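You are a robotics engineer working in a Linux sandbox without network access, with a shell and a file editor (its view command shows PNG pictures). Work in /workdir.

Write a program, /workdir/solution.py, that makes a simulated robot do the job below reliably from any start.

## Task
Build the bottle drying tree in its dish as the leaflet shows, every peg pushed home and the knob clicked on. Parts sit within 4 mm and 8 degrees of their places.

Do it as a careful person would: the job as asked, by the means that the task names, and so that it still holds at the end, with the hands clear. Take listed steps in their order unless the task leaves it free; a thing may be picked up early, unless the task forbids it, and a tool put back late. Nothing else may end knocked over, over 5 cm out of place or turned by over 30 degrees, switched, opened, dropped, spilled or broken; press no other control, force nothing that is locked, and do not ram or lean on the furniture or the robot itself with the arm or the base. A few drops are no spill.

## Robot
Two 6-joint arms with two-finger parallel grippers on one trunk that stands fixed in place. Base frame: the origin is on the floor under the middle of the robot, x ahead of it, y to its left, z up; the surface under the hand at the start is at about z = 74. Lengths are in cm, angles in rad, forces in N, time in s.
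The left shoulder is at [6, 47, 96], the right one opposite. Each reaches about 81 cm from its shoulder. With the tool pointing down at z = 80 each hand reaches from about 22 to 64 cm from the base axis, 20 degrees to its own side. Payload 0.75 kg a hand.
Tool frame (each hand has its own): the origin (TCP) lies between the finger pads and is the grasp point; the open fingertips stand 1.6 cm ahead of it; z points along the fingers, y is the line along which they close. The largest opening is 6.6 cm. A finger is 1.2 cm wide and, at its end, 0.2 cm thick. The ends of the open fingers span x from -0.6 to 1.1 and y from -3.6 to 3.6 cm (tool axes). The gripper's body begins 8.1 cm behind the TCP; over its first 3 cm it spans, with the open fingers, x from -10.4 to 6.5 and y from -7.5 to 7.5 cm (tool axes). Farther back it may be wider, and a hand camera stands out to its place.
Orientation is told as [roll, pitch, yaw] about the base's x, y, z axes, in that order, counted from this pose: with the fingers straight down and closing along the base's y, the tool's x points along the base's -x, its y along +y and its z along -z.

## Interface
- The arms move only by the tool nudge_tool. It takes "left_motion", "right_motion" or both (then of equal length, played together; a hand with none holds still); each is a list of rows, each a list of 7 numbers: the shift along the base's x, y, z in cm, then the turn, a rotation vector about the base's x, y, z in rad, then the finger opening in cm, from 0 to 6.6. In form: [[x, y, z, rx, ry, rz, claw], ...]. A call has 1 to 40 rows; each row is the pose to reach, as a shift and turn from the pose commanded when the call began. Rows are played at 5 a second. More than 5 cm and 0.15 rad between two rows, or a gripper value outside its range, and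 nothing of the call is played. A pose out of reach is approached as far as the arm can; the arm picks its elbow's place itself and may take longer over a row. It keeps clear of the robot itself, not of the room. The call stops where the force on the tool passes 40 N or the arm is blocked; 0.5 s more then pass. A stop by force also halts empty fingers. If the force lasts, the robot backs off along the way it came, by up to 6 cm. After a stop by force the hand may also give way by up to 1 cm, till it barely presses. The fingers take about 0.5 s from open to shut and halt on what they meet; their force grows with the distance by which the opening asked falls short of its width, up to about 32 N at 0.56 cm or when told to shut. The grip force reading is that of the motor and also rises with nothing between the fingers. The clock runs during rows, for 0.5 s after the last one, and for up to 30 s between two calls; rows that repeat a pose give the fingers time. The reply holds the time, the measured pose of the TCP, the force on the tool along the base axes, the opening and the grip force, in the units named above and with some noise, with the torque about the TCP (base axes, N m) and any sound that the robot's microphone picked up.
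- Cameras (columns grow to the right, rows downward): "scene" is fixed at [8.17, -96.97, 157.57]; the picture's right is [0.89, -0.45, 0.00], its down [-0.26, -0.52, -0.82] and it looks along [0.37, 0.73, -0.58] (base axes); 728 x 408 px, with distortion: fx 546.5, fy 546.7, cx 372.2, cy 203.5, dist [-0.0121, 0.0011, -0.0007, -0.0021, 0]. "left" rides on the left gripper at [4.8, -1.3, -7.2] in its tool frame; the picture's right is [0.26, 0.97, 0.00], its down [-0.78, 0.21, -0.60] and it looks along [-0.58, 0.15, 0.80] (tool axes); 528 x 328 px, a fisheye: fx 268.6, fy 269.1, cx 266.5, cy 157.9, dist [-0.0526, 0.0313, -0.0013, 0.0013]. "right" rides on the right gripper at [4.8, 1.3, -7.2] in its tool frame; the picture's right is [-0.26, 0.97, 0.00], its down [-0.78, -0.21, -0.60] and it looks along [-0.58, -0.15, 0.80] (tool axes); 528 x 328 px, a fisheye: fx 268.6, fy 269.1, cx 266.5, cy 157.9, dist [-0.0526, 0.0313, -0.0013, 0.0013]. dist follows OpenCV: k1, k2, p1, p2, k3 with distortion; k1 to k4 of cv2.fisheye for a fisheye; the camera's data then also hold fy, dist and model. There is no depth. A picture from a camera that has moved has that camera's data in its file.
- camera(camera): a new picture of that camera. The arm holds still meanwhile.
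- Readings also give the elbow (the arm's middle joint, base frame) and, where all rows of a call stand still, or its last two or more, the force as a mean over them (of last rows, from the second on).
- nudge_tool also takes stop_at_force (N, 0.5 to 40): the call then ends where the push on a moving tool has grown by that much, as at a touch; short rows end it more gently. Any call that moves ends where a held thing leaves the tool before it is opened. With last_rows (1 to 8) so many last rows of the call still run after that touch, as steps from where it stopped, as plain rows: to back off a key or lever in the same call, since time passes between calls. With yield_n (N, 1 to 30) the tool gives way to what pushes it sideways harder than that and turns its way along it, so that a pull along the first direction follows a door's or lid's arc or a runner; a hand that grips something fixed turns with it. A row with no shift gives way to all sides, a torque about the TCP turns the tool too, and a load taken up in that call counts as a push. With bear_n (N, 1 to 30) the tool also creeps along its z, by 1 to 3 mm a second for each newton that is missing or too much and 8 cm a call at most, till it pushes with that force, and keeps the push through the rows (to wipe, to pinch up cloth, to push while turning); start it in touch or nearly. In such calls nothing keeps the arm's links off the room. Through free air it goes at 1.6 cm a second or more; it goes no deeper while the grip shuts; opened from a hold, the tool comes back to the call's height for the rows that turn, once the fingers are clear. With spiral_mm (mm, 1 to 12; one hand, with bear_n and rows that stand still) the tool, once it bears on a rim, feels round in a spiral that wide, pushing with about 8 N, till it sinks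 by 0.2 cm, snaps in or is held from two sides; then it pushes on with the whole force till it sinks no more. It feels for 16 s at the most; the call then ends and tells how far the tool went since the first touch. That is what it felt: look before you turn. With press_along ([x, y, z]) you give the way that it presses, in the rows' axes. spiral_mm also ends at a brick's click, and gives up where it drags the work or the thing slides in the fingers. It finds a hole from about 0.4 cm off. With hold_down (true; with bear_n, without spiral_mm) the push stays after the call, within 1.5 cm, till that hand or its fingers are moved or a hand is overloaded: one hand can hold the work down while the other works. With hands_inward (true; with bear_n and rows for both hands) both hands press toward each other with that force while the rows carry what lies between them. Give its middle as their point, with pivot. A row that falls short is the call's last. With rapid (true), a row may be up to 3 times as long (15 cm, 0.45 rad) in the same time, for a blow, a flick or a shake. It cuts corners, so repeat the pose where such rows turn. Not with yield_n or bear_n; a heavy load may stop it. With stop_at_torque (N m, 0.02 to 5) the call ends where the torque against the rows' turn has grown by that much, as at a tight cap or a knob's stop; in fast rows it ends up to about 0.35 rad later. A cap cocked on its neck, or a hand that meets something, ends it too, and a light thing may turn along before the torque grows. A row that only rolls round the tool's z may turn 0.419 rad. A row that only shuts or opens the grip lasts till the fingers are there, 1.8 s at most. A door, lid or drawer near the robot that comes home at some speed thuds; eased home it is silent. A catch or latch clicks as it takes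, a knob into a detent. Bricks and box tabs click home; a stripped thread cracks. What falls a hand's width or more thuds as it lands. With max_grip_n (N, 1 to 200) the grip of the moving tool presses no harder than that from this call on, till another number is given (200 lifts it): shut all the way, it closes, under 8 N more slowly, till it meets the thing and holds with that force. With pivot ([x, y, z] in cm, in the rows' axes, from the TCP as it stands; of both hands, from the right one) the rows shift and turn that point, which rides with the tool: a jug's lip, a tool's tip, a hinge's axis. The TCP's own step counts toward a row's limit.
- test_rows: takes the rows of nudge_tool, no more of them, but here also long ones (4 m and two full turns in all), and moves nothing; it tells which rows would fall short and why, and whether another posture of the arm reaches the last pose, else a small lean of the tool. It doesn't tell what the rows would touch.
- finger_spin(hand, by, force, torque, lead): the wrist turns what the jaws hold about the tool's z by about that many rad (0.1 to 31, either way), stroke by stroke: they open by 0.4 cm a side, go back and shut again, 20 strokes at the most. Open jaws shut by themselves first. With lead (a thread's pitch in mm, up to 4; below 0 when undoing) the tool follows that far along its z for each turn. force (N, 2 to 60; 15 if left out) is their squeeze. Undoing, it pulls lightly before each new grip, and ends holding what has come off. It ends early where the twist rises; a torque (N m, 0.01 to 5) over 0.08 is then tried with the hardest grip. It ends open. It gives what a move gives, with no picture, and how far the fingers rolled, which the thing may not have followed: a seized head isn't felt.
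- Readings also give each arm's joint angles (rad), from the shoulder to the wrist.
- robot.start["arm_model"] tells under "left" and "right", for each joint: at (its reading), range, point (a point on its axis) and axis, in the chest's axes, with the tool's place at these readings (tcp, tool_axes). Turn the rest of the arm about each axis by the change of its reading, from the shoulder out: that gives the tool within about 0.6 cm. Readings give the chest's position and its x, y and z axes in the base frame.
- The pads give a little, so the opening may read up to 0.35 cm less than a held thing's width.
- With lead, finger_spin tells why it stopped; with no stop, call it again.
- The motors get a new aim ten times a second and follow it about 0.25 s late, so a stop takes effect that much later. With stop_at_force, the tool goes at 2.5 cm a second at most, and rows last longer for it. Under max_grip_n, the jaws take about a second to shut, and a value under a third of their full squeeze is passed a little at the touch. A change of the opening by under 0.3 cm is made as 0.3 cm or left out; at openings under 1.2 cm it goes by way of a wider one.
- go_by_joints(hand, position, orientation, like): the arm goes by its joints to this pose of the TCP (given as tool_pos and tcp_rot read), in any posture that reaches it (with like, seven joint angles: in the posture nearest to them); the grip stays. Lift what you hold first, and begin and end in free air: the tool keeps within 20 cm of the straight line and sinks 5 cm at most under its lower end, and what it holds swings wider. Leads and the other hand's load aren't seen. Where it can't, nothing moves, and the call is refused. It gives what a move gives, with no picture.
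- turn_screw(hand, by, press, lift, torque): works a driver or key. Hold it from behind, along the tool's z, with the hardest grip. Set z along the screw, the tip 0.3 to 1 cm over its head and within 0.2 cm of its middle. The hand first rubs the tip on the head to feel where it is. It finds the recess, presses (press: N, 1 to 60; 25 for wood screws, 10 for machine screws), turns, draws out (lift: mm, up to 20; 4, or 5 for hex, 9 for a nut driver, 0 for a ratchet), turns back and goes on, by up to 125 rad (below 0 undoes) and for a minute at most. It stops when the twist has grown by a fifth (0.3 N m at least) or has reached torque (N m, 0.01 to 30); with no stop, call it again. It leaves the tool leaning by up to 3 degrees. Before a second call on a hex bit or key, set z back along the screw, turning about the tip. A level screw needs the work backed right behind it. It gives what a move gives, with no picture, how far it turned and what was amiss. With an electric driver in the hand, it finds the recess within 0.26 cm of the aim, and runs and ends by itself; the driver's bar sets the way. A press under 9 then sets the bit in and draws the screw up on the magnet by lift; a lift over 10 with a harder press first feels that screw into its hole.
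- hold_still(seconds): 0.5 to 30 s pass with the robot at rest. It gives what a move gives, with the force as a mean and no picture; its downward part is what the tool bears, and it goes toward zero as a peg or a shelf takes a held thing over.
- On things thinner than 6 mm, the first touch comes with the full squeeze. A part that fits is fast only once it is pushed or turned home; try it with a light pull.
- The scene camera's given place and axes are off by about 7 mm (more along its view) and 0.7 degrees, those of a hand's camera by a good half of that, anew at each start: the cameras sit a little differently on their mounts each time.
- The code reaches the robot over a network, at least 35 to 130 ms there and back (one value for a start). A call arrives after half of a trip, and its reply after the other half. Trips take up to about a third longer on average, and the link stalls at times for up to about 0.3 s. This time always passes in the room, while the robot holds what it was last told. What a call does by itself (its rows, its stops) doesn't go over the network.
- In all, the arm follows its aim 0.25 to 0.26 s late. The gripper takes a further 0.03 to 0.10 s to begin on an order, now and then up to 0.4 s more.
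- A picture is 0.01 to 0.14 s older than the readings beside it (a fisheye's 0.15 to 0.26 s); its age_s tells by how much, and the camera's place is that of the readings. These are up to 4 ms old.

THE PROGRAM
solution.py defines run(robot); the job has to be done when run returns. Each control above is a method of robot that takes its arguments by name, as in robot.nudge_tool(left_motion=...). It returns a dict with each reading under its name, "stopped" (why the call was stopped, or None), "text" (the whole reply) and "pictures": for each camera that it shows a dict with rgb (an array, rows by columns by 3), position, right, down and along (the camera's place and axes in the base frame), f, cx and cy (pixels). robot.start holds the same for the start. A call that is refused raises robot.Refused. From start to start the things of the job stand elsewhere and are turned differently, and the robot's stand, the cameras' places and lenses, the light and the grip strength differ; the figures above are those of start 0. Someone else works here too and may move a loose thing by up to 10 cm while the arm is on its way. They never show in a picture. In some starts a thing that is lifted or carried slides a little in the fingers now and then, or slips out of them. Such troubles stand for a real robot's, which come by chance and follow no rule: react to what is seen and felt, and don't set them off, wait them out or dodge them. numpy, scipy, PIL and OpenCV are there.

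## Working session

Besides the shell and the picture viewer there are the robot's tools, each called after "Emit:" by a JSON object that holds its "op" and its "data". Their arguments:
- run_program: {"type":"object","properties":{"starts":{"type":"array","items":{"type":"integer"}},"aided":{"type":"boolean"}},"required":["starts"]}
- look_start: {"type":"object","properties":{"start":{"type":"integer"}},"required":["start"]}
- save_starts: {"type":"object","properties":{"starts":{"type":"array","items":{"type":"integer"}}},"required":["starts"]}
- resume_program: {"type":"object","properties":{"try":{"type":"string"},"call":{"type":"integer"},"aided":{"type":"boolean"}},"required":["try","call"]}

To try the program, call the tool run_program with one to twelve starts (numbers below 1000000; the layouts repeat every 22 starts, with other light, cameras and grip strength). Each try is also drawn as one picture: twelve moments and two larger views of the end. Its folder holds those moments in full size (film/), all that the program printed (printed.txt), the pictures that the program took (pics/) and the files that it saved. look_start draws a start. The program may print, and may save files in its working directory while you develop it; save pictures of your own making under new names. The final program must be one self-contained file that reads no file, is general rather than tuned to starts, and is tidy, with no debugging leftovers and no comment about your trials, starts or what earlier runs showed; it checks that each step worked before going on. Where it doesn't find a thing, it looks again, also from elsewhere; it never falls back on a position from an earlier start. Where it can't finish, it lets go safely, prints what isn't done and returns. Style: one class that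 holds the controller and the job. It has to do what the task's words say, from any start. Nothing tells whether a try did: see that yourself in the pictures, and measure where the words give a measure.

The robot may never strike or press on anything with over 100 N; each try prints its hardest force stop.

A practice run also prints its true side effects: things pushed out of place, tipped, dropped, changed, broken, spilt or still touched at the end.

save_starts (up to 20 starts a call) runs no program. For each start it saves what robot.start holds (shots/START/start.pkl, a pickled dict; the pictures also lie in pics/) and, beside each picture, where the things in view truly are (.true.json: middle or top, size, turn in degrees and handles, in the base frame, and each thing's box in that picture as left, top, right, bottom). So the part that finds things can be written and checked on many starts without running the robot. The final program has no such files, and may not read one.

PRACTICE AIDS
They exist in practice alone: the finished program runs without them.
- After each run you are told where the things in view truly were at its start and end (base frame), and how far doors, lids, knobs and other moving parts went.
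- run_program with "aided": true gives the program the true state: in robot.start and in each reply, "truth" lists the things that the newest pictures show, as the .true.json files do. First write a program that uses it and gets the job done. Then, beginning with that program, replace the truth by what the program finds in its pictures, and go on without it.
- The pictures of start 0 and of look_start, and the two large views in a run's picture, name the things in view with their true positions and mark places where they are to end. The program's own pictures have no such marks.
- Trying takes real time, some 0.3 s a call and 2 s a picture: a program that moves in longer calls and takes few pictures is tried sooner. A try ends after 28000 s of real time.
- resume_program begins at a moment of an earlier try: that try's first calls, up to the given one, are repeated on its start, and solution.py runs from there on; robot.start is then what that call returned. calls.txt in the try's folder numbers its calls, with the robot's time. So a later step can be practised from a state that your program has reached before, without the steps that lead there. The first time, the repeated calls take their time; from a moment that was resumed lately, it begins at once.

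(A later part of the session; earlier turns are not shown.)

Emit:
{"op": "run_program", "data": {"starts": [56,57,58,59,60,61,62,63,64,65,66,67]}}

```text
start 56: the program ran to its end; ended at 1094 s after 605 calls; force stops 0; side effects: none; picture: runs/046_start56/film.png
truly, at the start (base frame, cm): bottle tree dish middle [42.0, 1.0, 77.1], turned -89.0 degrees; bottle tree hub middle [45.9, 20.3, 78.5], turned 11.0 degrees; bottle peg middle [30.7, 29.4, 79.1], turned -89.0 degrees; bottle peg middle [39.2, 29.5, 79.1], turned -89.0 degrees; bottle peg middle [47.7, 29.5, 79.1], turned -89.0 degrees; bottle peg middle [30.7, 35.4, 79.1], turned -89.0 degrees; bottle tree hub middle [25.4, -16.0, 78.5], turned -43.0 degrees; bottle peg middle [39.2, 35.5, 79.1], turned -89.0 degrees; bottle peg middle [47.7, 35.5, 79.1], turned -89.0 degrees; bottle peg middle [31.2, -27.6, 79.1], turned -89.0 degrees; bottle peg middle [39.7, -27.5, 79.1], turned -89.0 degrees; bottle tree hub middle [25.7, -4.4, 78.5], turned 79.0 degrees; bottle peg middle [48.2, -27.5, 79.1], turned -89.0 degrees; bottle peg middle [31.3, -33.6, 79.1], turned -89.0 degrees; bottle peg middle [39.8, -33.5, 79.1], turned -89.0 degrees; bottle peg middle [48.3, -33.5, 79.1], turned -89.0 degrees
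truly, at the end (base frame, cm): bottle tree dish middle [41.8, 1.2, 77.1], turned -95.0 degrees; bottle tree hub middle [41.8, 1.2, 91.9], turned 88.0 degrees; bottle peg middle [41.9, 5.9, 93.4], turned 180.0 degrees; bottle peg middle [45.2, 4.4, 88.0], turned 66.0 degrees; bottle peg middle [46.5, 1.0, 82.6], turned 88.0 degrees; bottle peg middle [37.2, 1.4, 93.4], turned -110.0 degrees; bottle tree hub middle [41.8, 1.2, 81.1], turned -4.0 degrees; bottle peg middle [38.6, 4.6, 88.0], turned -136.0 degrees; bottle peg middle [42.1, 5.9, 82.6], turned 140.0 degrees; bottle peg middle [41.7, -3.4, 93.4], turned -38.0 degrees; bottle peg middle [45.0, -2.1, 88.0], turned 47.0 degrees; bottle tree hub middle [41.8, 1.2, 86.5], turned 43.0 degrees; bottle peg middle [41.6, -3.4, 82.6], turned -39.0 degrees; bottle peg middle [46.4, 1.1, 93.4], turned -67.0 degrees; bottle peg middle [38.4, -2.0, 88.0], turned -115.0 degrees; bottle peg middle [37.2, 1.5, 82.6], turned -89.0 degrees
Setback: the knob is not where it was
The drying tree is built.

start 57: the program ran to its end; ended at 2473 s after 1396 calls; force stops 0; side effects: none; picture: runs/046_start57/film.png
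truly, at the start (base frame, cm): bottle tree dish middle [37.0, -1.0, 77.1], turned -90.0 degrees; bottle tree hub middle [39.6, 15.2, 78.5], turned -114.0 degrees; bottle peg middle [26.0, 27.5, 79.1], turned -90.0 degrees; bottle peg middle [34.5, 27.5, 79.1], turned -90.0 degrees; bottle peg middle [43.0, 27.5, 79.1], turned -90.0 degrees; bottle peg middle [26.0, 33.5, 79.1], turned -90.0 degrees; bottle tree hub middle [41.5, -18.5, 78.5], turned -90.0 degrees; bottle peg middle [34.5, 33.5, 79.1], turned -90.0 degrees; bottle peg middle [43.0, 33.5, 79.1], turned -90.0 degrees; bottle peg middle [26.0, -29.5, 79.1], turned -90.0 degrees; bottle peg middle [34.5, -29.5, 79.1], turned -90.0 degrees; bottle tree hub middle [23.4, 18.9, 78.5], turned 15.0 degrees; bottle peg middle [43.0, -29.5, 79.1], turned -90.0 degrees; bottle peg middle [26.0, -35.5, 79.1], turned -90.0 degrees; bottle peg middle [34.5, -35.5, 79.1], turned -90.0 degrees; bottle peg middle [43.0, -35.5, 79.1], turned -90.0 degrees
truly, at the end (base frame, cm): bottle tree dish middle [37.3, -1.8, 77.1], turned -138.0 degrees; bottle tree hub middle [43.1, -0.6, 79.3], turned 110.0 degrees; bottle peg middle [37.5, 2.8, 88.0], turned 177.0 degrees; bottle peg middle [43.0, 27.5, 79.1], turned -90.0 degrees; bottle peg middle [32.7, -1.7, 88.0], turned 50.0 degrees; bottle tree hub middle [37.4, -1.8, 86.5], turned -2.0 degrees; bottle peg middle [34.3, 1.7, 82.6], turned -140.0 degrees; bottle peg middle [43.0, 33.5, 79.1], turned -90.0 degrees; bottle peg middle [26.0, -29.5, 79.1], turned -90.0 degrees; bottle peg middle [42.0, -2.0, 88.0], turned -71.0 degrees; bottle tree hub middle [37.4, -1.8, 81.1], turned 42.0 degrees; bottle peg middle [33.9, -4.9, 82.6], turned -85.0 degrees; bottle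 peg middle [26.0, -35.5, 79.1], turned -90.0 degrees; bottle peg middle [37.3, -6.4, 88.0], turned 15.0 degrees; bottle peg middle [40.5, -5.3, 82.6], turned 42.0 degrees; teal stopper cup middle [28.1, -17.9, 77.4], turned -26.0 degrees
Setback: a part slipped out of the fingers
Setback: a part slipped out of the fingers
Setback: a hub is not to be found
Setback: a hub is not to be found
Setback: a hub is not to be found
Setback: a hub is not to be found
Setback: a hub is not to be found
Setback: a hub is not to be found
Setback: a hub is not to be found
Setback: a hub is not to be found
Setback: a hub is not to be found
Setback: a hub is not to be found
Setback: a hub is not to be found
Setback: a hub is not to be found
Setback: a hub is not to be found
Setback: a hub is not to be found
Setback: a hub is not to be found
Setback: a hub is not to be found
Setback: a hub is not to be found
Setback: a hub is not to be found
Setback: a hub is not to be found
Setback: a hub is not to be found
Setback: a hub is not to be found
Setback: a hub is not to be found
Setback: a hub is not to be found
Setback: a hub is not to be found
Setback: a hub is not to be found
Setback: a hub is not to be found
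Not in place: 1 x hub, 4 x peg, 1 x cup, 1 x knob.

start 58: the program ran to its end; ended at 1121 s after 614 calls; force stops 0; side effects: none; picture: runs/046_start58/film.png
truly, at the start (base frame, cm): bottle tree dish middle [41.6, -4.1, 77.1], turned -90.0 degrees; bottle tree hub middle [46.3, 13.4, 78.5], turned -90.0 degrees; bottle peg middle [30.8, 24.5, 79.1], turned -90.0 degrees; bottle peg middle [39.3, 24.4, 79.1], turned -90.0 degrees; bottle peg middle [47.8, 24.3, 79.1], turned -90.0 degrees; bottle peg middle [30.9, 30.5, 79.1], turned -90.0 degrees; bottle tree hub middle [46.0, -21.6, 78.5], turned -90.0 degrees; bottle peg middle [39.4, 30.4, 79.1], turned -90.0 degrees; bottle peg middle [47.9, 30.3, 79.1], turned -90.0 degrees; bottle peg middle [30.4, -32.5, 79.1], turned -90.0 degrees; bottle peg middle [38.9, -32.6, 79.1], turned -90.0 degrees; bottle tree hub middle [35.6, 15.0, 78.5], turned -170.0 degrees; bottle peg middle [47.4, -32.7, 79.1], turned -90.0 degrees; bottle peg middle [30.4, -38.5, 79.1], turned -90.0 degrees; bottle peg middle [38.9, -38.6, 79.1], turned -90.0 degrees; bottle peg middle [47.4, -38.7, 79.1], turned -90.0 degrees
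truly, at the end (base frame, cm): bottle tree dish middle [41.7, -4.4, 77.1], turned -92.0 degrees; bottle tree hub middle [41.7, -4.4, 81.1], turned 178.0 degrees; bottle peg middle [45.0, -1.1, 88.0], turned 11.0 degrees; bottle peg middle [41.7, 0.2, 93.4], turned 162.0 degrees; bottle peg middle [38.4, -1.1, 88.0], turned -135.0 degrees; bottle peg middle [37.0, -4.3, 93.4], turned -77.0 degrees; bottle tree hub middle [41.7, -4.4, 91.9], turned -91.0 degrees; bottle peg middle [41.8, 0.3, 82.6], turned 142.0 degrees; bottle peg middle [46.4, -4.5, 82.6], turned 51.0 degrees; bottle peg middle [41.6, -9.0, 93.4], turned -37.0 degrees; bottle peg middle [45.0, -7.7, 88.0], turned 46.0 degrees; bottle tree hub middle [41.7, -4.4, 86.5], turned 45.0 degrees; bottle peg middle [41.6, -9.1, 82.6], turned -38.0 degrees; bottle peg middle [46.3, -4.4, 93.4], turned 90.0 degrees; bottle peg middle [38.4, -7.7, 88.0], turned -114.0 degrees; bottle peg middle [37.1, -4.3, 82.6], turned -88.0 degrees
The drying tree is built.

start 59: the program ran to its end; ended at 1268 s after 704 calls; force stops 0; side effects: none; picture: runs/046_start59/film.png
truly, at the start (base frame, cm): bottle tree dish middle [50.6, -1.0, 77.1], turned -97.0 degrees; bottle tree hub middle [61.6, 15.8, 78.5], turned -93.0 degrees; bottle peg middle [46.1, 28.3, 79.1], turned -90.0 degrees; bottle peg middle [54.6, 28.3, 79.1], turned -90.0 degrees; bottle peg middle [63.1, 28.4, 79.1], turned -90.0 degrees; bottle peg middle [46.1, 34.3, 79.1], turned -90.0 degrees; bottle tree hub middle [61.9, -17.6, 78.5], turned -90.0 degrees; bottle peg middle [54.6, 34.3, 79.1], turned -90.0 degrees; bottle peg middle [63.1, 34.4, 79.1], turned -90.0 degrees; bottle peg middle [46.4, -28.7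, 79.1], turned -90.0 degrees; bottle peg middle [54.9, -28.7, 79.1], turned -90.0 degrees; bottle tree hub middle [45.8, 16.2, 78.5], turned -89.0 degrees; bottle peg middle [63.4, -28.6, 79.1], turned -90.0 degrees; bottle peg middle [46.5, -34.7, 79.1], turned -90.0 degrees; bottle peg middle [55.0, -34.7, 79.1], turned -90.0 degrees; bottle peg middle [63.5, -34.6, 79.1], turned -90.0 degrees
truly, at the end (base frame, cm): bottle tree dish middle [47.1, -3.7, 77.1], turned -95.0 degrees; bottle tree hub middle [47.0, -3.7, 81.1], turned 174.0 degrees; bottle peg middle [42.4, -3.3, 82.6], turned 150.0 degrees; bottle peg middle [50.7, -0.9, 88.0], turned -67.0 degrees; bottle peg middle [51.6, -4.4, 93.4], turned 98.0 degrees; bottle peg middle [47.5, 0.9, 82.6], turned 60.0 degrees; bottle tree hub middle [47.0, -3.7, 91.9], turned -98.0 degrees; bottle peg middle [44.2, 0.0, 88.0], turned 104.0 degrees; bottle peg middle [47.6, 0.9, 93.4], turned 129.0 degrees; bottle peg middle [49.8, -7.4, 88.0], turned -106.0 degrees; bottle peg middle [43.3, -6.5, 88.0], turned 142.0 degrees; bottle tree hub middle [47.0, -3.7, 86.5], turned -143.0 degrees; bottle peg middle [42.4, -3.1, 93.4], turned -110.0 degrees; bottle peg middle [46.6, -8.3, 82.6], turned -93.0 degrees; bottle peg middle [51.7, -4.2, 82.6], turned -31.0 degrees; bottle peg middle [46.3, -8.3, 93.4], turned -98.0 degrees
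Setback: the hub is not where it was
The drying tree is built.

start 60: the program ran to its end; ended at 1112 s after 625 calls; force stops 0; side effects: none; picture: runs/046_start60/film.png
truly, at the start (base frame, cm): bottle tree dish middle [51.9, -11.1, 77.1], turned -90.0 degrees; bottle tree hub middle [56.3, 6.4, 78.5], turned -90.0 degrees; bottle peg middle [40.7, 17.3, 79.1], turned -90.0 degrees; bottle peg middle [49.2, 17.4, 79.1], turned -90.0 degrees; bottle peg middle [57.7, 17.5, 79.1], turned -90.0 degrees; bottle peg middle [40.7, 23.3, 79.1], turned -90.0 degrees; bottle tree hub middle [56.7, -32.4, 78.5], turned 106.0 degrees; bottle peg middle [49.2, 23.4, 79.1], turned -90.0 degrees; bottle peg middle [57.7, 23.5, 79.1], turned -90.0 degrees; bottle peg middle [41.2, -39.7, 79.1], turned -90.0 degrees; bottle peg middle [49.7, -39.6, 79.1], turned -90.0 degrees; bottle tree hub middle [46.5, 4.7, 78.5], turned 11.0 degrees; bottle peg middle [58.2, -39.5, 79.1], turned -90.0 degrees; bottle peg middle [41.2, -45.7, 79.1], turned -90.0 degrees; bottle peg middle [49.7, -45.6, 79.1], turned -90.0 degrees; bottle peg middle [58.2, -45.5, 79.1], turned -90.0 degrees
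truly, at the end (base frame, cm): bottle tree dish middle [48.6, -9.9, 77.1], turned -89.0 degrees; bottle tree hub middle [48.6, -9.9, 81.1], turned -178.0 degrees; bottle peg middle [45.1, -6.9, 88.0], turned -89.0 degrees; bottle peg middle [48.4, -5.3, 82.6], turned -51.0 degrees; bottle peg middle [48.2, -5.3, 93.4], turned -55.0 degrees; bottle peg middle [45.6, -13.4, 88.0], turned -40.0 degrees; bottle tree hub middle [48.6, -9.9, 91.9], turned -175.0 degrees; bottle peg middle [44.0, -10.0, 82.6], turned -90.0 degrees; bottle peg middle [44.0, -10.3, 93.4], turned 43.0 degrees; bottle tree hub middle [48.6, -9.9, 86.5], turned 49.0 degrees; bottle peg middle [48.9, -14.5, 93.4], turned -139.0 degrees; bottle peg middle [51.7, -6.4, 88.0], turned 139.0 degrees; bottle peg middle [53.2, -9.7, 82.6], turned 92.0 degrees; bottle peg middle [53.2, -9.5, 93.4], turned -123.0 degrees; teal stopper cup middle [48.6, -9.8, 96.2], turned -130.0 degrees; carrying knob middle [48.6, -9.8, 99.0], turned 168.0 degrees
The drying tree is built.

start 61: the program ran to its end; ended at 1185 s after 623 calls; force stops 0; side effects: none; picture: runs/046_start61/film.png
truly, at the start (base frame, cm): bottle tree dish middle [47.0, -11.0, 77.1], turned -90.0 degrees; bottle tree hub middle [44.5, 9.8, 78.5], turned 36.0 degrees; bottle peg middle [36.0, 17.5, 79.1], turned -90.0 degrees; bottle peg middle [44.5, 17.5, 79.1], turned -90.0 degrees; bottle peg middle [53.0, 17.5, 79.1], turned -90.0 degrees; bottle peg middle [36.0, 23.5, 79.1], turned -90.0 degrees; bottle tree hub middle [51.5, -28.5, 78.5], turned -90.0 degrees; bottle peg middle [44.5, 23.5, 79.1], turned -90.0 degrees; bottle peg middle [53.0, 23.5, 79.1], turned -90.0 degrees; bottle peg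 middle [36.0, -39.5, 79.1], turned -90.0 degrees; bottle peg middle [44.5, -39.5, 79.1], turned -90.0 degrees; bottle tree hub middle [30.6, 3.3, 78.5], turned 48.0 degrees; bottle peg middle [53.0, -39.5, 79.1], turned -90.0 degrees; bottle peg middle [36.0, -45.5, 79.1], turned -90.0 degrees; bottle peg middle [44.5, -45.5, 79.1], turned -90.0 degrees; bottle peg middle [53.0, -45.5, 79.1], turned -90.0 degrees
truly, at the end (base frame, cm): bottle tree dish middle [45.4, -8.4, 77.1], turned -86.0 degrees; bottle tree hub middle [45.4, -8.4, 81.1], turned 4.0 degrees; bottle peg middle [42.0, -5.2, 88.0], turned 157.0 degrees; bottle peg middle [45.1, -3.8, 82.6], turned 166.0 degrees; bottle peg middle [50.0, -8.4, 93.4], turned 102.0 degrees; bottle peg middle [48.6, -5.0, 88.0], turned 137.0 degrees; bottle tree hub middle [45.3, -8.4, 91.9], turned -180.0 degrees; bottle peg middle [40.7, -8.7, 82.6], turned -87.0 degrees; bottle peg middle [45.3, -3.8, 93.4], turned 68.0 degrees; bottle peg middle [40.7, -8.4, 93.4], turned -89.0 degrees; bottle peg middle [48.7, -11.6, 88.0], turned 47.0 degrees; bottle tree hub middle [45.4, -8.4, 86.5], turned 46.0 degrees; bottle peg middle [45.7, -13.0, 82.6], turned -32.0 degrees; bottle peg middle [45.3, -13.0, 93.4], turned -147.0 degrees; bottle peg middle [50.0, -8.1, 82.6], turned 29.0 degrees; bottle peg middle [42.2, -11.8, 88.0], turned -44.0 degrees
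The drying tree is built.

start 62: the program ran to its end; ended at 1153 s after 624 calls; force stops 0; side effects: none; picture: runs/046_start62/film.png
truly, at the start (base frame, cm): bottle tree dish middle [51.9, -10.1, 77.1], turned -91.0 degrees; bottle tree hub middle [51.0, 7.7, 78.5], turned 83.0 degrees; bottle peg middle [41.3, 18.6, 79.1], turned -91.0 degrees; bottle peg middle [49.8, 18.4, 79.1], turned -91.0 degrees; bottle peg middle [58.3, 18.3, 79.1], turned -91.0 degrees; bottle peg middle [41.4, 24.6, 79.1], turned -91.0 degrees; bottle tree hub middle [56.1, -27.7, 78.5], turned -91.0 degrees; bottle peg middle [49.9, 24.4, 79.1], turned -91.0 degrees; bottle peg middle [58.4, 24.3, 79.1], turned -91.0 degrees; bottle peg middle [40.4, -38.4, 79.1], turned -91.0 degrees; bottle peg middle [48.9, -38.6, 79.1], turned -91.0 degrees; bottle tree hub middle [37.9, 10.1, 78.5], turned 45.0 degrees; bottle peg middle [57.4, -38.7, 79.1], turned -91.0 degrees; bottle peg middle [40.4, -44.4, 79.1], turned -91.0 degrees; bottle peg middle [48.9, -44.6, 79.1], turned -91.0 degrees; bottle peg middle [57.4, -44.7, 79.1], turned -91.0 degrees
truly, at the end (base frame, cm): bottle tree dish middle [49.3, -7.8, 77.1], turned -96.0 degrees; bottle tree hub middle [49.3, -7.8, 81.1], turned -6.0 degrees; bottle peg middle [44.6, -7.4, 82.6], turned -163.0 degrees; bottle peg middle [52.8, -4.8, 88.0], turned -50.0 degrees; bottle peg middle [44.6, -7.5, 93.4], turned -135.0 degrees; bottle peg middle [46.2, -4.3, 88.0], turned -140.0 degrees; bottle tree hub middle [49.3, -7.8, 91.9], turned -94.0 degrees; bottle peg middle [49.7, -3.2, 82.6], turned -43.0 degrees; bottle peg middle [49.6, -3.2, 93.4], turned -148.0 degrees; bottle peg middle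 [45.8, -10.9, 88.0], turned -50.0 degrees; bottle peg middle [48.8, -12.5, 82.6], turned -43.0 degrees; bottle tree hub middle [49.3, -7.8, 86.5], turned 41.0 degrees; bottle peg middle [53.9, -8.2, 93.4], turned -3.0 degrees; bottle peg middle [52.3, -11.3, 88.0], turned -28.0 degrees; bottle peg middle [48.9, -12.5, 93.4], turned 139.0 degrees; teal stopper cup middle [49.3, -7.8, 96.2], turned -49.0 degrees
The drying tree is built.

start 63: the program ran to its end; ended at 1111 s after 621 calls; force stops 0; side effects: none; picture: runs/046_start63/film.png
truly, at the start (base frame, cm): bottle tree dish middle [47.3, 2.6, 77.1], turned 10.0 degrees; bottle tree hub middle [60.5, 22.0, 78.5], turned 141.0 degrees; bottle peg middle [46.0, 32.5, 79.1], turned -90.0 degrees; bottle peg middle [54.5, 32.5, 79.1], turned -90.0 degrees; bottle peg middle [63.0, 32.5, 79.1], turned -90.0 degrees; bottle peg middle [46.0, 38.5, 79.1], turned -90.0 degrees; bottle tree hub middle [61.4, -15.9, 78.5], turned -76.0 degrees; bottle peg middle [54.5, 38.5, 79.1], turned -90.0 degrees; bottle peg middle [63.0, 38.5, 79.1], turned -90.0 degrees; bottle peg middle [46.0, -24.5, 79.1], turned -90.0 degrees; bottle peg middle [54.5, -24.5, 79.1], turned -90.0 degrees; bottle tree hub middle [44.6, 19.7, 78.5], turned 161.0 degrees; bottle peg middle [63.0, -24.5, 79.1], turned -90.0 degrees; bottle peg middle [46.0, -30.5, 79.1], turned -90.0 degrees; bottle peg middle [54.5, -30.5, 79.1], turned -90.0 degrees; bottle peg middle [63.0, -30.5, 79.1], turned -90.0 degrees
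truly, at the end (base frame, cm): bottle tree dish middle [44.0, 2.8, 77.1], turned 6.0 degrees; bottle tree hub middle [43.9, 2.8, 86.5], turned 54.0 degrees; bottle peg middle [43.4, 7.4, 82.6], turned 118.0 degrees; bottle peg middle [40.2, 5.5, 88.0], turned 118.0 degrees; bottle peg middle [39.3, 2.1, 93.4], turned -68.0 degrees; bottle peg middle [46.7, 6.5, 88.0], turned 144.0 degrees; bottle tree hub middle [43.9, 2.8, 81.1], turned -84.0 degrees; bottle peg middle [48.6, 3.3, 82.6], turned 60.0 degrees; bottle peg middle [43.2, 7.3, 93.4], turned -136.0 degrees; bottle peg middle [44.5, -1.8, 82.6], turned -30.0 degrees; bottle peg middle [47.6, 0.0, 88.0], turned 38.0 degrees; bottle tree hub middle [43.9, 2.8, 91.9], turned -81.0 degrees; bottle peg middle [48.5, 3.5, 93.4], turned 85.0 degrees; bottle peg middle [39.3, 2.3, 82.6], turned -81.0 degrees; bottle peg middle [41.2, -1.0, 88.0], turned 78.0 degrees; bottle peg middle [44.6, -1.8, 93.4], turned 31.0 degrees
The drying tree is built.

start 64: the program ran to its end; ended at 1142 s after 638 calls; force stops 0; side effects: none; picture: runs/046_start64/film.png
truly, at the start (base frame, cm): bottle tree dish middle [53.3, 3.8, 77.1], turned -161.0 degrees; bottle tree hub middle [60.1, 23.6, 78.5], turned 45.0 degrees; bottle peg middle [46.0, 32.5, 79.1], turned -90.0 degrees; bottle peg middle [54.5, 32.5, 79.1], turned -90.0 degrees; bottle peg middle [63.0, 32.5, 79.1], turned -90.0 degrees; bottle peg middle [46.0, 38.5, 79.1], turned -90.0 degrees; bottle tree hub middle [61.5, -13.5, 78.5], turned -90.0 degrees; bottle peg middle [54.5, 38.5, 79.1], turned -90.0 degrees; bottle peg middle [63.0, 38.5, 79.1], turned -90.0 degrees; bottle peg middle [46.0, -24.5, 79.1], turned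 -90.0 degrees; bottle peg middle [54.5, -24.5, 79.1], turned -90.0 degrees; bottle tree hub middle [43.9, 21.9, 78.5], turned -84.0 degrees; bottle peg middle [63.0, -24.5, 79.1], turned -90.0 degrees; bottle peg middle [46.0, -30.5, 79.1], turned -90.0 degrees; bottle peg middle [54.5, -30.5, 79.1], turned -90.0 degrees; bottle peg middle [63.0, -30.5, 79.1], turned -90.0 degrees
truly, at the end (base frame, cm): bottle tree dish middle [50.8, 6.3, 77.1], turned -156.0 degrees; bottle tree hub middle [50.7, 6.4, 86.5], turned -24.0 degrees; bottle peg middle [52.6, 10.6, 88.0], turned 155.0 degrees; bottle peg middle [46.5, 8.3, 88.0], turned 50.0 degrees; bottle peg middle [55.0, 7.9, 93.4], turned -131.0 degrees; bottle peg middle [55.0, 8.2, 82.6], turned 76.0 degrees; bottle tree hub middle [50.7, 6.4, 81.1], turned -67.0 degrees; bottle peg middle [48.9, 10.6, 82.6], turned 165.0 degrees; bottle peg middle [49.1, 10.7, 93.4], turned -146.0 degrees; bottle peg middle [46.4, 4.5, 82.6], turned -103.0 degrees; bottle peg middle [55.0, 4.4, 88.0], turned 178.0 degrees; bottle tree hub middle [50.7, 6.4, 91.9], turned -70.0 degrees; bottle peg middle [46.3, 4.8, 93.4], turned 6.0 degrees; bottle peg middle [48.8, 2.1, 88.0], turned -24.0 degrees; bottle peg middle [52.5, 2.1, 82.6], turned -141.0 degrees; bottle peg middle [52.3, 2.0, 93.4], turned 6.0 degrees
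The drying tree is built.

start 65: the program ran to its end; ended at 1155 s after 634 calls; force stops 0; side effects: none; picture: runs/046_start65/film.png
truly, at the start (base frame, cm): bottle tree dish middle [45.0, 5.0, 77.1], turned 100.0 degrees; bottle tree hub middle [39.5, 27.5, 78.5], turned 19.0 degrees; bottle peg middle [31.5, 35.0, 79.1], turned -90.0 degrees; bottle peg middle [40.0, 35.0, 79.1], turned -90.0 degrees; bottle peg middle [48.5, 35.0, 79.1], turned -90.0 degrees; bottle peg middle [31.6, 41.0, 79.1], turned -90.0 degrees; bottle tree hub middle [45.8, -13.6, 78.5], turned 93.0 degrees; bottle peg middle [40.1, 41.0, 79.1], turned -90.0 degrees; bottle peg middle [48.6, 41.0, 79.1], turned -90.0 degrees; bottle peg middle [31.4, -22.0, 79.1], turned -90.0 degrees; bottle peg middle [39.9, -22.0, 79.1], turned -90.0 degrees; bottle tree hub middle [25.7, 19.0, 78.5], turned -170.0 degrees; bottle peg middle [48.4, -22.0, 79.1], turned -90.0 degrees; bottle peg middle [31.4, -28.0, 79.1], turned -90.0 degrees; bottle peg middle [39.9, -28.0, 79.1], turned -90.0 degrees; bottle peg middle [48.4, -28.0, 79.1], turned -90.0 degrees
truly, at the end (base frame, cm): bottle tree dish middle [44.5, 5.4, 77.1], turned 95.0 degrees; bottle tree hub middle [44.5, 5.4, 86.5], turned -126.0 degrees; bottle peg middle [43.6, 10.0, 93.4], turned -172.0 degrees; bottle peg middle [49.1, 6.0, 82.6], turned 97.0 degrees; bottle peg middle [47.2, 9.2, 88.0], turned 77.0 degrees; bottle peg middle [40.0, 4.5, 93.4], turned -64.0 degrees; bottle tree hub middle [44.5, 5.4, 81.1], turned -173.0 degrees; bottle peg middle [44.0, 10.1, 82.6], turned 150.0 degrees; bottle peg middle [40.7, 8.2, 88.0], turned -140.0 degrees; bottle peg middle [39.9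, 4.9, 82.6], turned -119.0 degrees; bottle tree hub middle [44.5, 5.4, 91.9], turned 101.0 degrees; bottle peg middle [45.4, 0.9, 93.4], turned -26.0 degrees; bottle peg middle [41.8, 1.7, 88.0], turned -25.0 degrees; bottle peg middle [49.1, 6.3, 93.4], turned 101.0 degrees; teal stopper cup middle [44.5, 5.4, 96.2], turned 147.0 degrees; carrying knob middle [44.5, 5.4, 99.0], turned -147.0 degrees
The drying tree is built.

start 66: the program ran to its end; ended at 1130 s after 606 calls; force stops 0; side effects: none; picture: runs/046_start66/film.png
truly, at the start (base frame, cm): bottle tree dish middle [49.5, -4.3, 77.1], turned -78.0 degrees; bottle tree hub middle [56.3, 17.0, 78.5], turned 88.0 degrees; bottle peg middle [41.3, 24.0, 79.1], turned -90.0 degrees; bottle peg middle [49.8, 23.9, 79.1], turned -90.0 degrees; bottle peg middle [58.3, 23.9, 79.1], turned -90.0 degrees; bottle peg middle [41.3, 30.0, 79.1], turned -90.0 degrees; bottle tree hub middle [56.5, -22.1, 78.5], turned -90.0 degrees; bottle peg middle [49.8, 29.9, 79.1], turned -90.0 degrees; bottle peg middle [58.3, 29.9, 79.1], turned -90.0 degrees; bottle peg middle [41.0, -33.0, 79.1], turned -90.0 degrees; bottle peg middle [49.5, -33.1, 79.1], turned -90.0 degrees; bottle tree hub middle [43.6, 14.1, 78.5], turned -105.0 degrees; bottle peg middle [58.0, -33.1, 79.1], turned -90.0 degrees; bottle peg middle [40.9, -39.0, 79.1], turned -90.0 degrees; bottle peg middle [49.4, -39.1, 79.1], turned -90.0 degrees; bottle peg middle [57.9, -39.1, 79.1], turned -90.0 degrees
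truly, at the end (base frame, cm): bottle tree dish middle [47.2, -5.0, 77.1], turned -84.0 degrees; bottle tree hub middle [47.1, -5.0, 81.1], turned 7.0 degrees; bottle peg middle [51.8, -4.4, 82.6], turned 27.0 degrees; bottle peg middle [46.6, -0.4, 82.6], turned 116.0 degrees; bottle peg middle [42.5, -5.7, 93.4], turned -70.0 degrees; bottle peg middle [49.9, -1.3, 88.0], turned 143.0 degrees; bottle tree hub middle [47.1, -5.0, 91.9], turned -82.0 degrees; bottle peg middle [43.4, -2.2, 88.0], turned -129.0 degrees; bottle peg middle [46.4, -0.4, 93.4], turned -25.0 degrees; bottle peg middle [44.3, -8.7, 88.0], turned -36.0 degrees; bottle peg middle [50.8, -7.8, 88.0], turned 53.0 degrees; bottle tree hub middle [47.1, -5.0, 86.5], turned 53.0 degrees; bottle peg middle [51.7, -4.3, 93.4], turned -68.0 degrees; bottle peg middle [42.5, -5.6, 82.6], turned -149.0 degrees; bottle peg middle [47.7, -9.6, 82.6], turned -62.0 degrees; bottle peg middle [47.8, -9.6, 93.4], turned 151.0 degrees
The drying tree is built.

start 67: the program ran to its end; ended at 1182 s after 638 calls; force stops 0; side effects: none; picture: runs/046_start67/film.png
truly, at the start (base frame, cm): bottle tree dish middle [52.2, 9.9, 77.1], turned -91.0 degrees; bottle tree hub middle [55.6, 26.6, 78.5], turned -174.0 degrees; bottle peg middle [41.8, 38.6, 79.1], turned -91.0 degrees; bottle peg middle [50.3, 38.4, 79.1], turned -91.0 degrees; bottle peg middle [58.8, 38.2, 79.1], turned -91.0 degrees; bottle peg middle [41.9, 44.6, 79.1], turned -91.0 degrees; bottle tree hub middle [56.3, -7.7, 78.5], turned -91.0 degrees; bottle peg middle [50.4, 44.4, 79.1], turned -91.0 degrees; bottle peg middle [58.9, 44.2, 79.1], turned -91.0 degrees; bottle peg middle [40.5, -18.4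, 79.1], turned -91.0 degrees; bottle peg middle [49.0, -18.6, 79.1], turned -91.0 degrees; bottle tree hub middle [36.4, 15.2, 78.5], turned -70.0 degrees; bottle peg middle [57.5, -18.7, 79.1], turned -91.0 degrees; bottle peg middle [40.4, -24.4, 79.1], turned -91.0 degrees; bottle peg middle [48.9, -24.6, 79.1], turned -91.0 degrees; bottle peg middle [57.4, -24.7, 79.1], turned -91.0 degrees
truly, at the end (base frame, cm): bottle tree dish middle [49.0, 7.7, 77.1], turned -86.0 degrees; bottle tree hub middle [49.0, 7.7, 81.1], turned -177.0 degrees; bottle peg middle [45.7, 11.0, 88.0], turned -136.0 degrees; bottle peg middle [48.8, 12.4, 82.6], turned 114.0 degrees; bottle peg middle [53.6, 7.7, 93.5], turned 126.0 degrees; bottle peg middle [52.2, 11.0, 88.0], turned 98.0 degrees; bottle tree hub middle [49.0, 7.7, 91.9], turned -1.0 degrees; bottle peg middle [53.6, 8.0, 82.6], turned 90.0 degrees; bottle peg middle [49.1, 12.4, 93.4], turned 36.0 degrees; bottle peg middle [44.4, 7.5, 82.6], turned -124.0 degrees; bottle peg middle [52.3, 4.5, 88.0], turned 45.0 degrees; bottle tree hub middle [49.0, 7.7, 86.5], turned 136.0 degrees; bottle peg middle [44.4, 7.8, 93.4], turned -70.0 degrees; bottle peg middle [45.7, 4.4, 88.0], turned -45.0 degrees; bottle peg middle [49.2, 3.1, 82.6], turned -143.0 degrees; bottle peg middle [49.0, 3.1, 93.4], turned -37.0 degrees
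Setback: the cup is not where it was
The drying tree is built.
```

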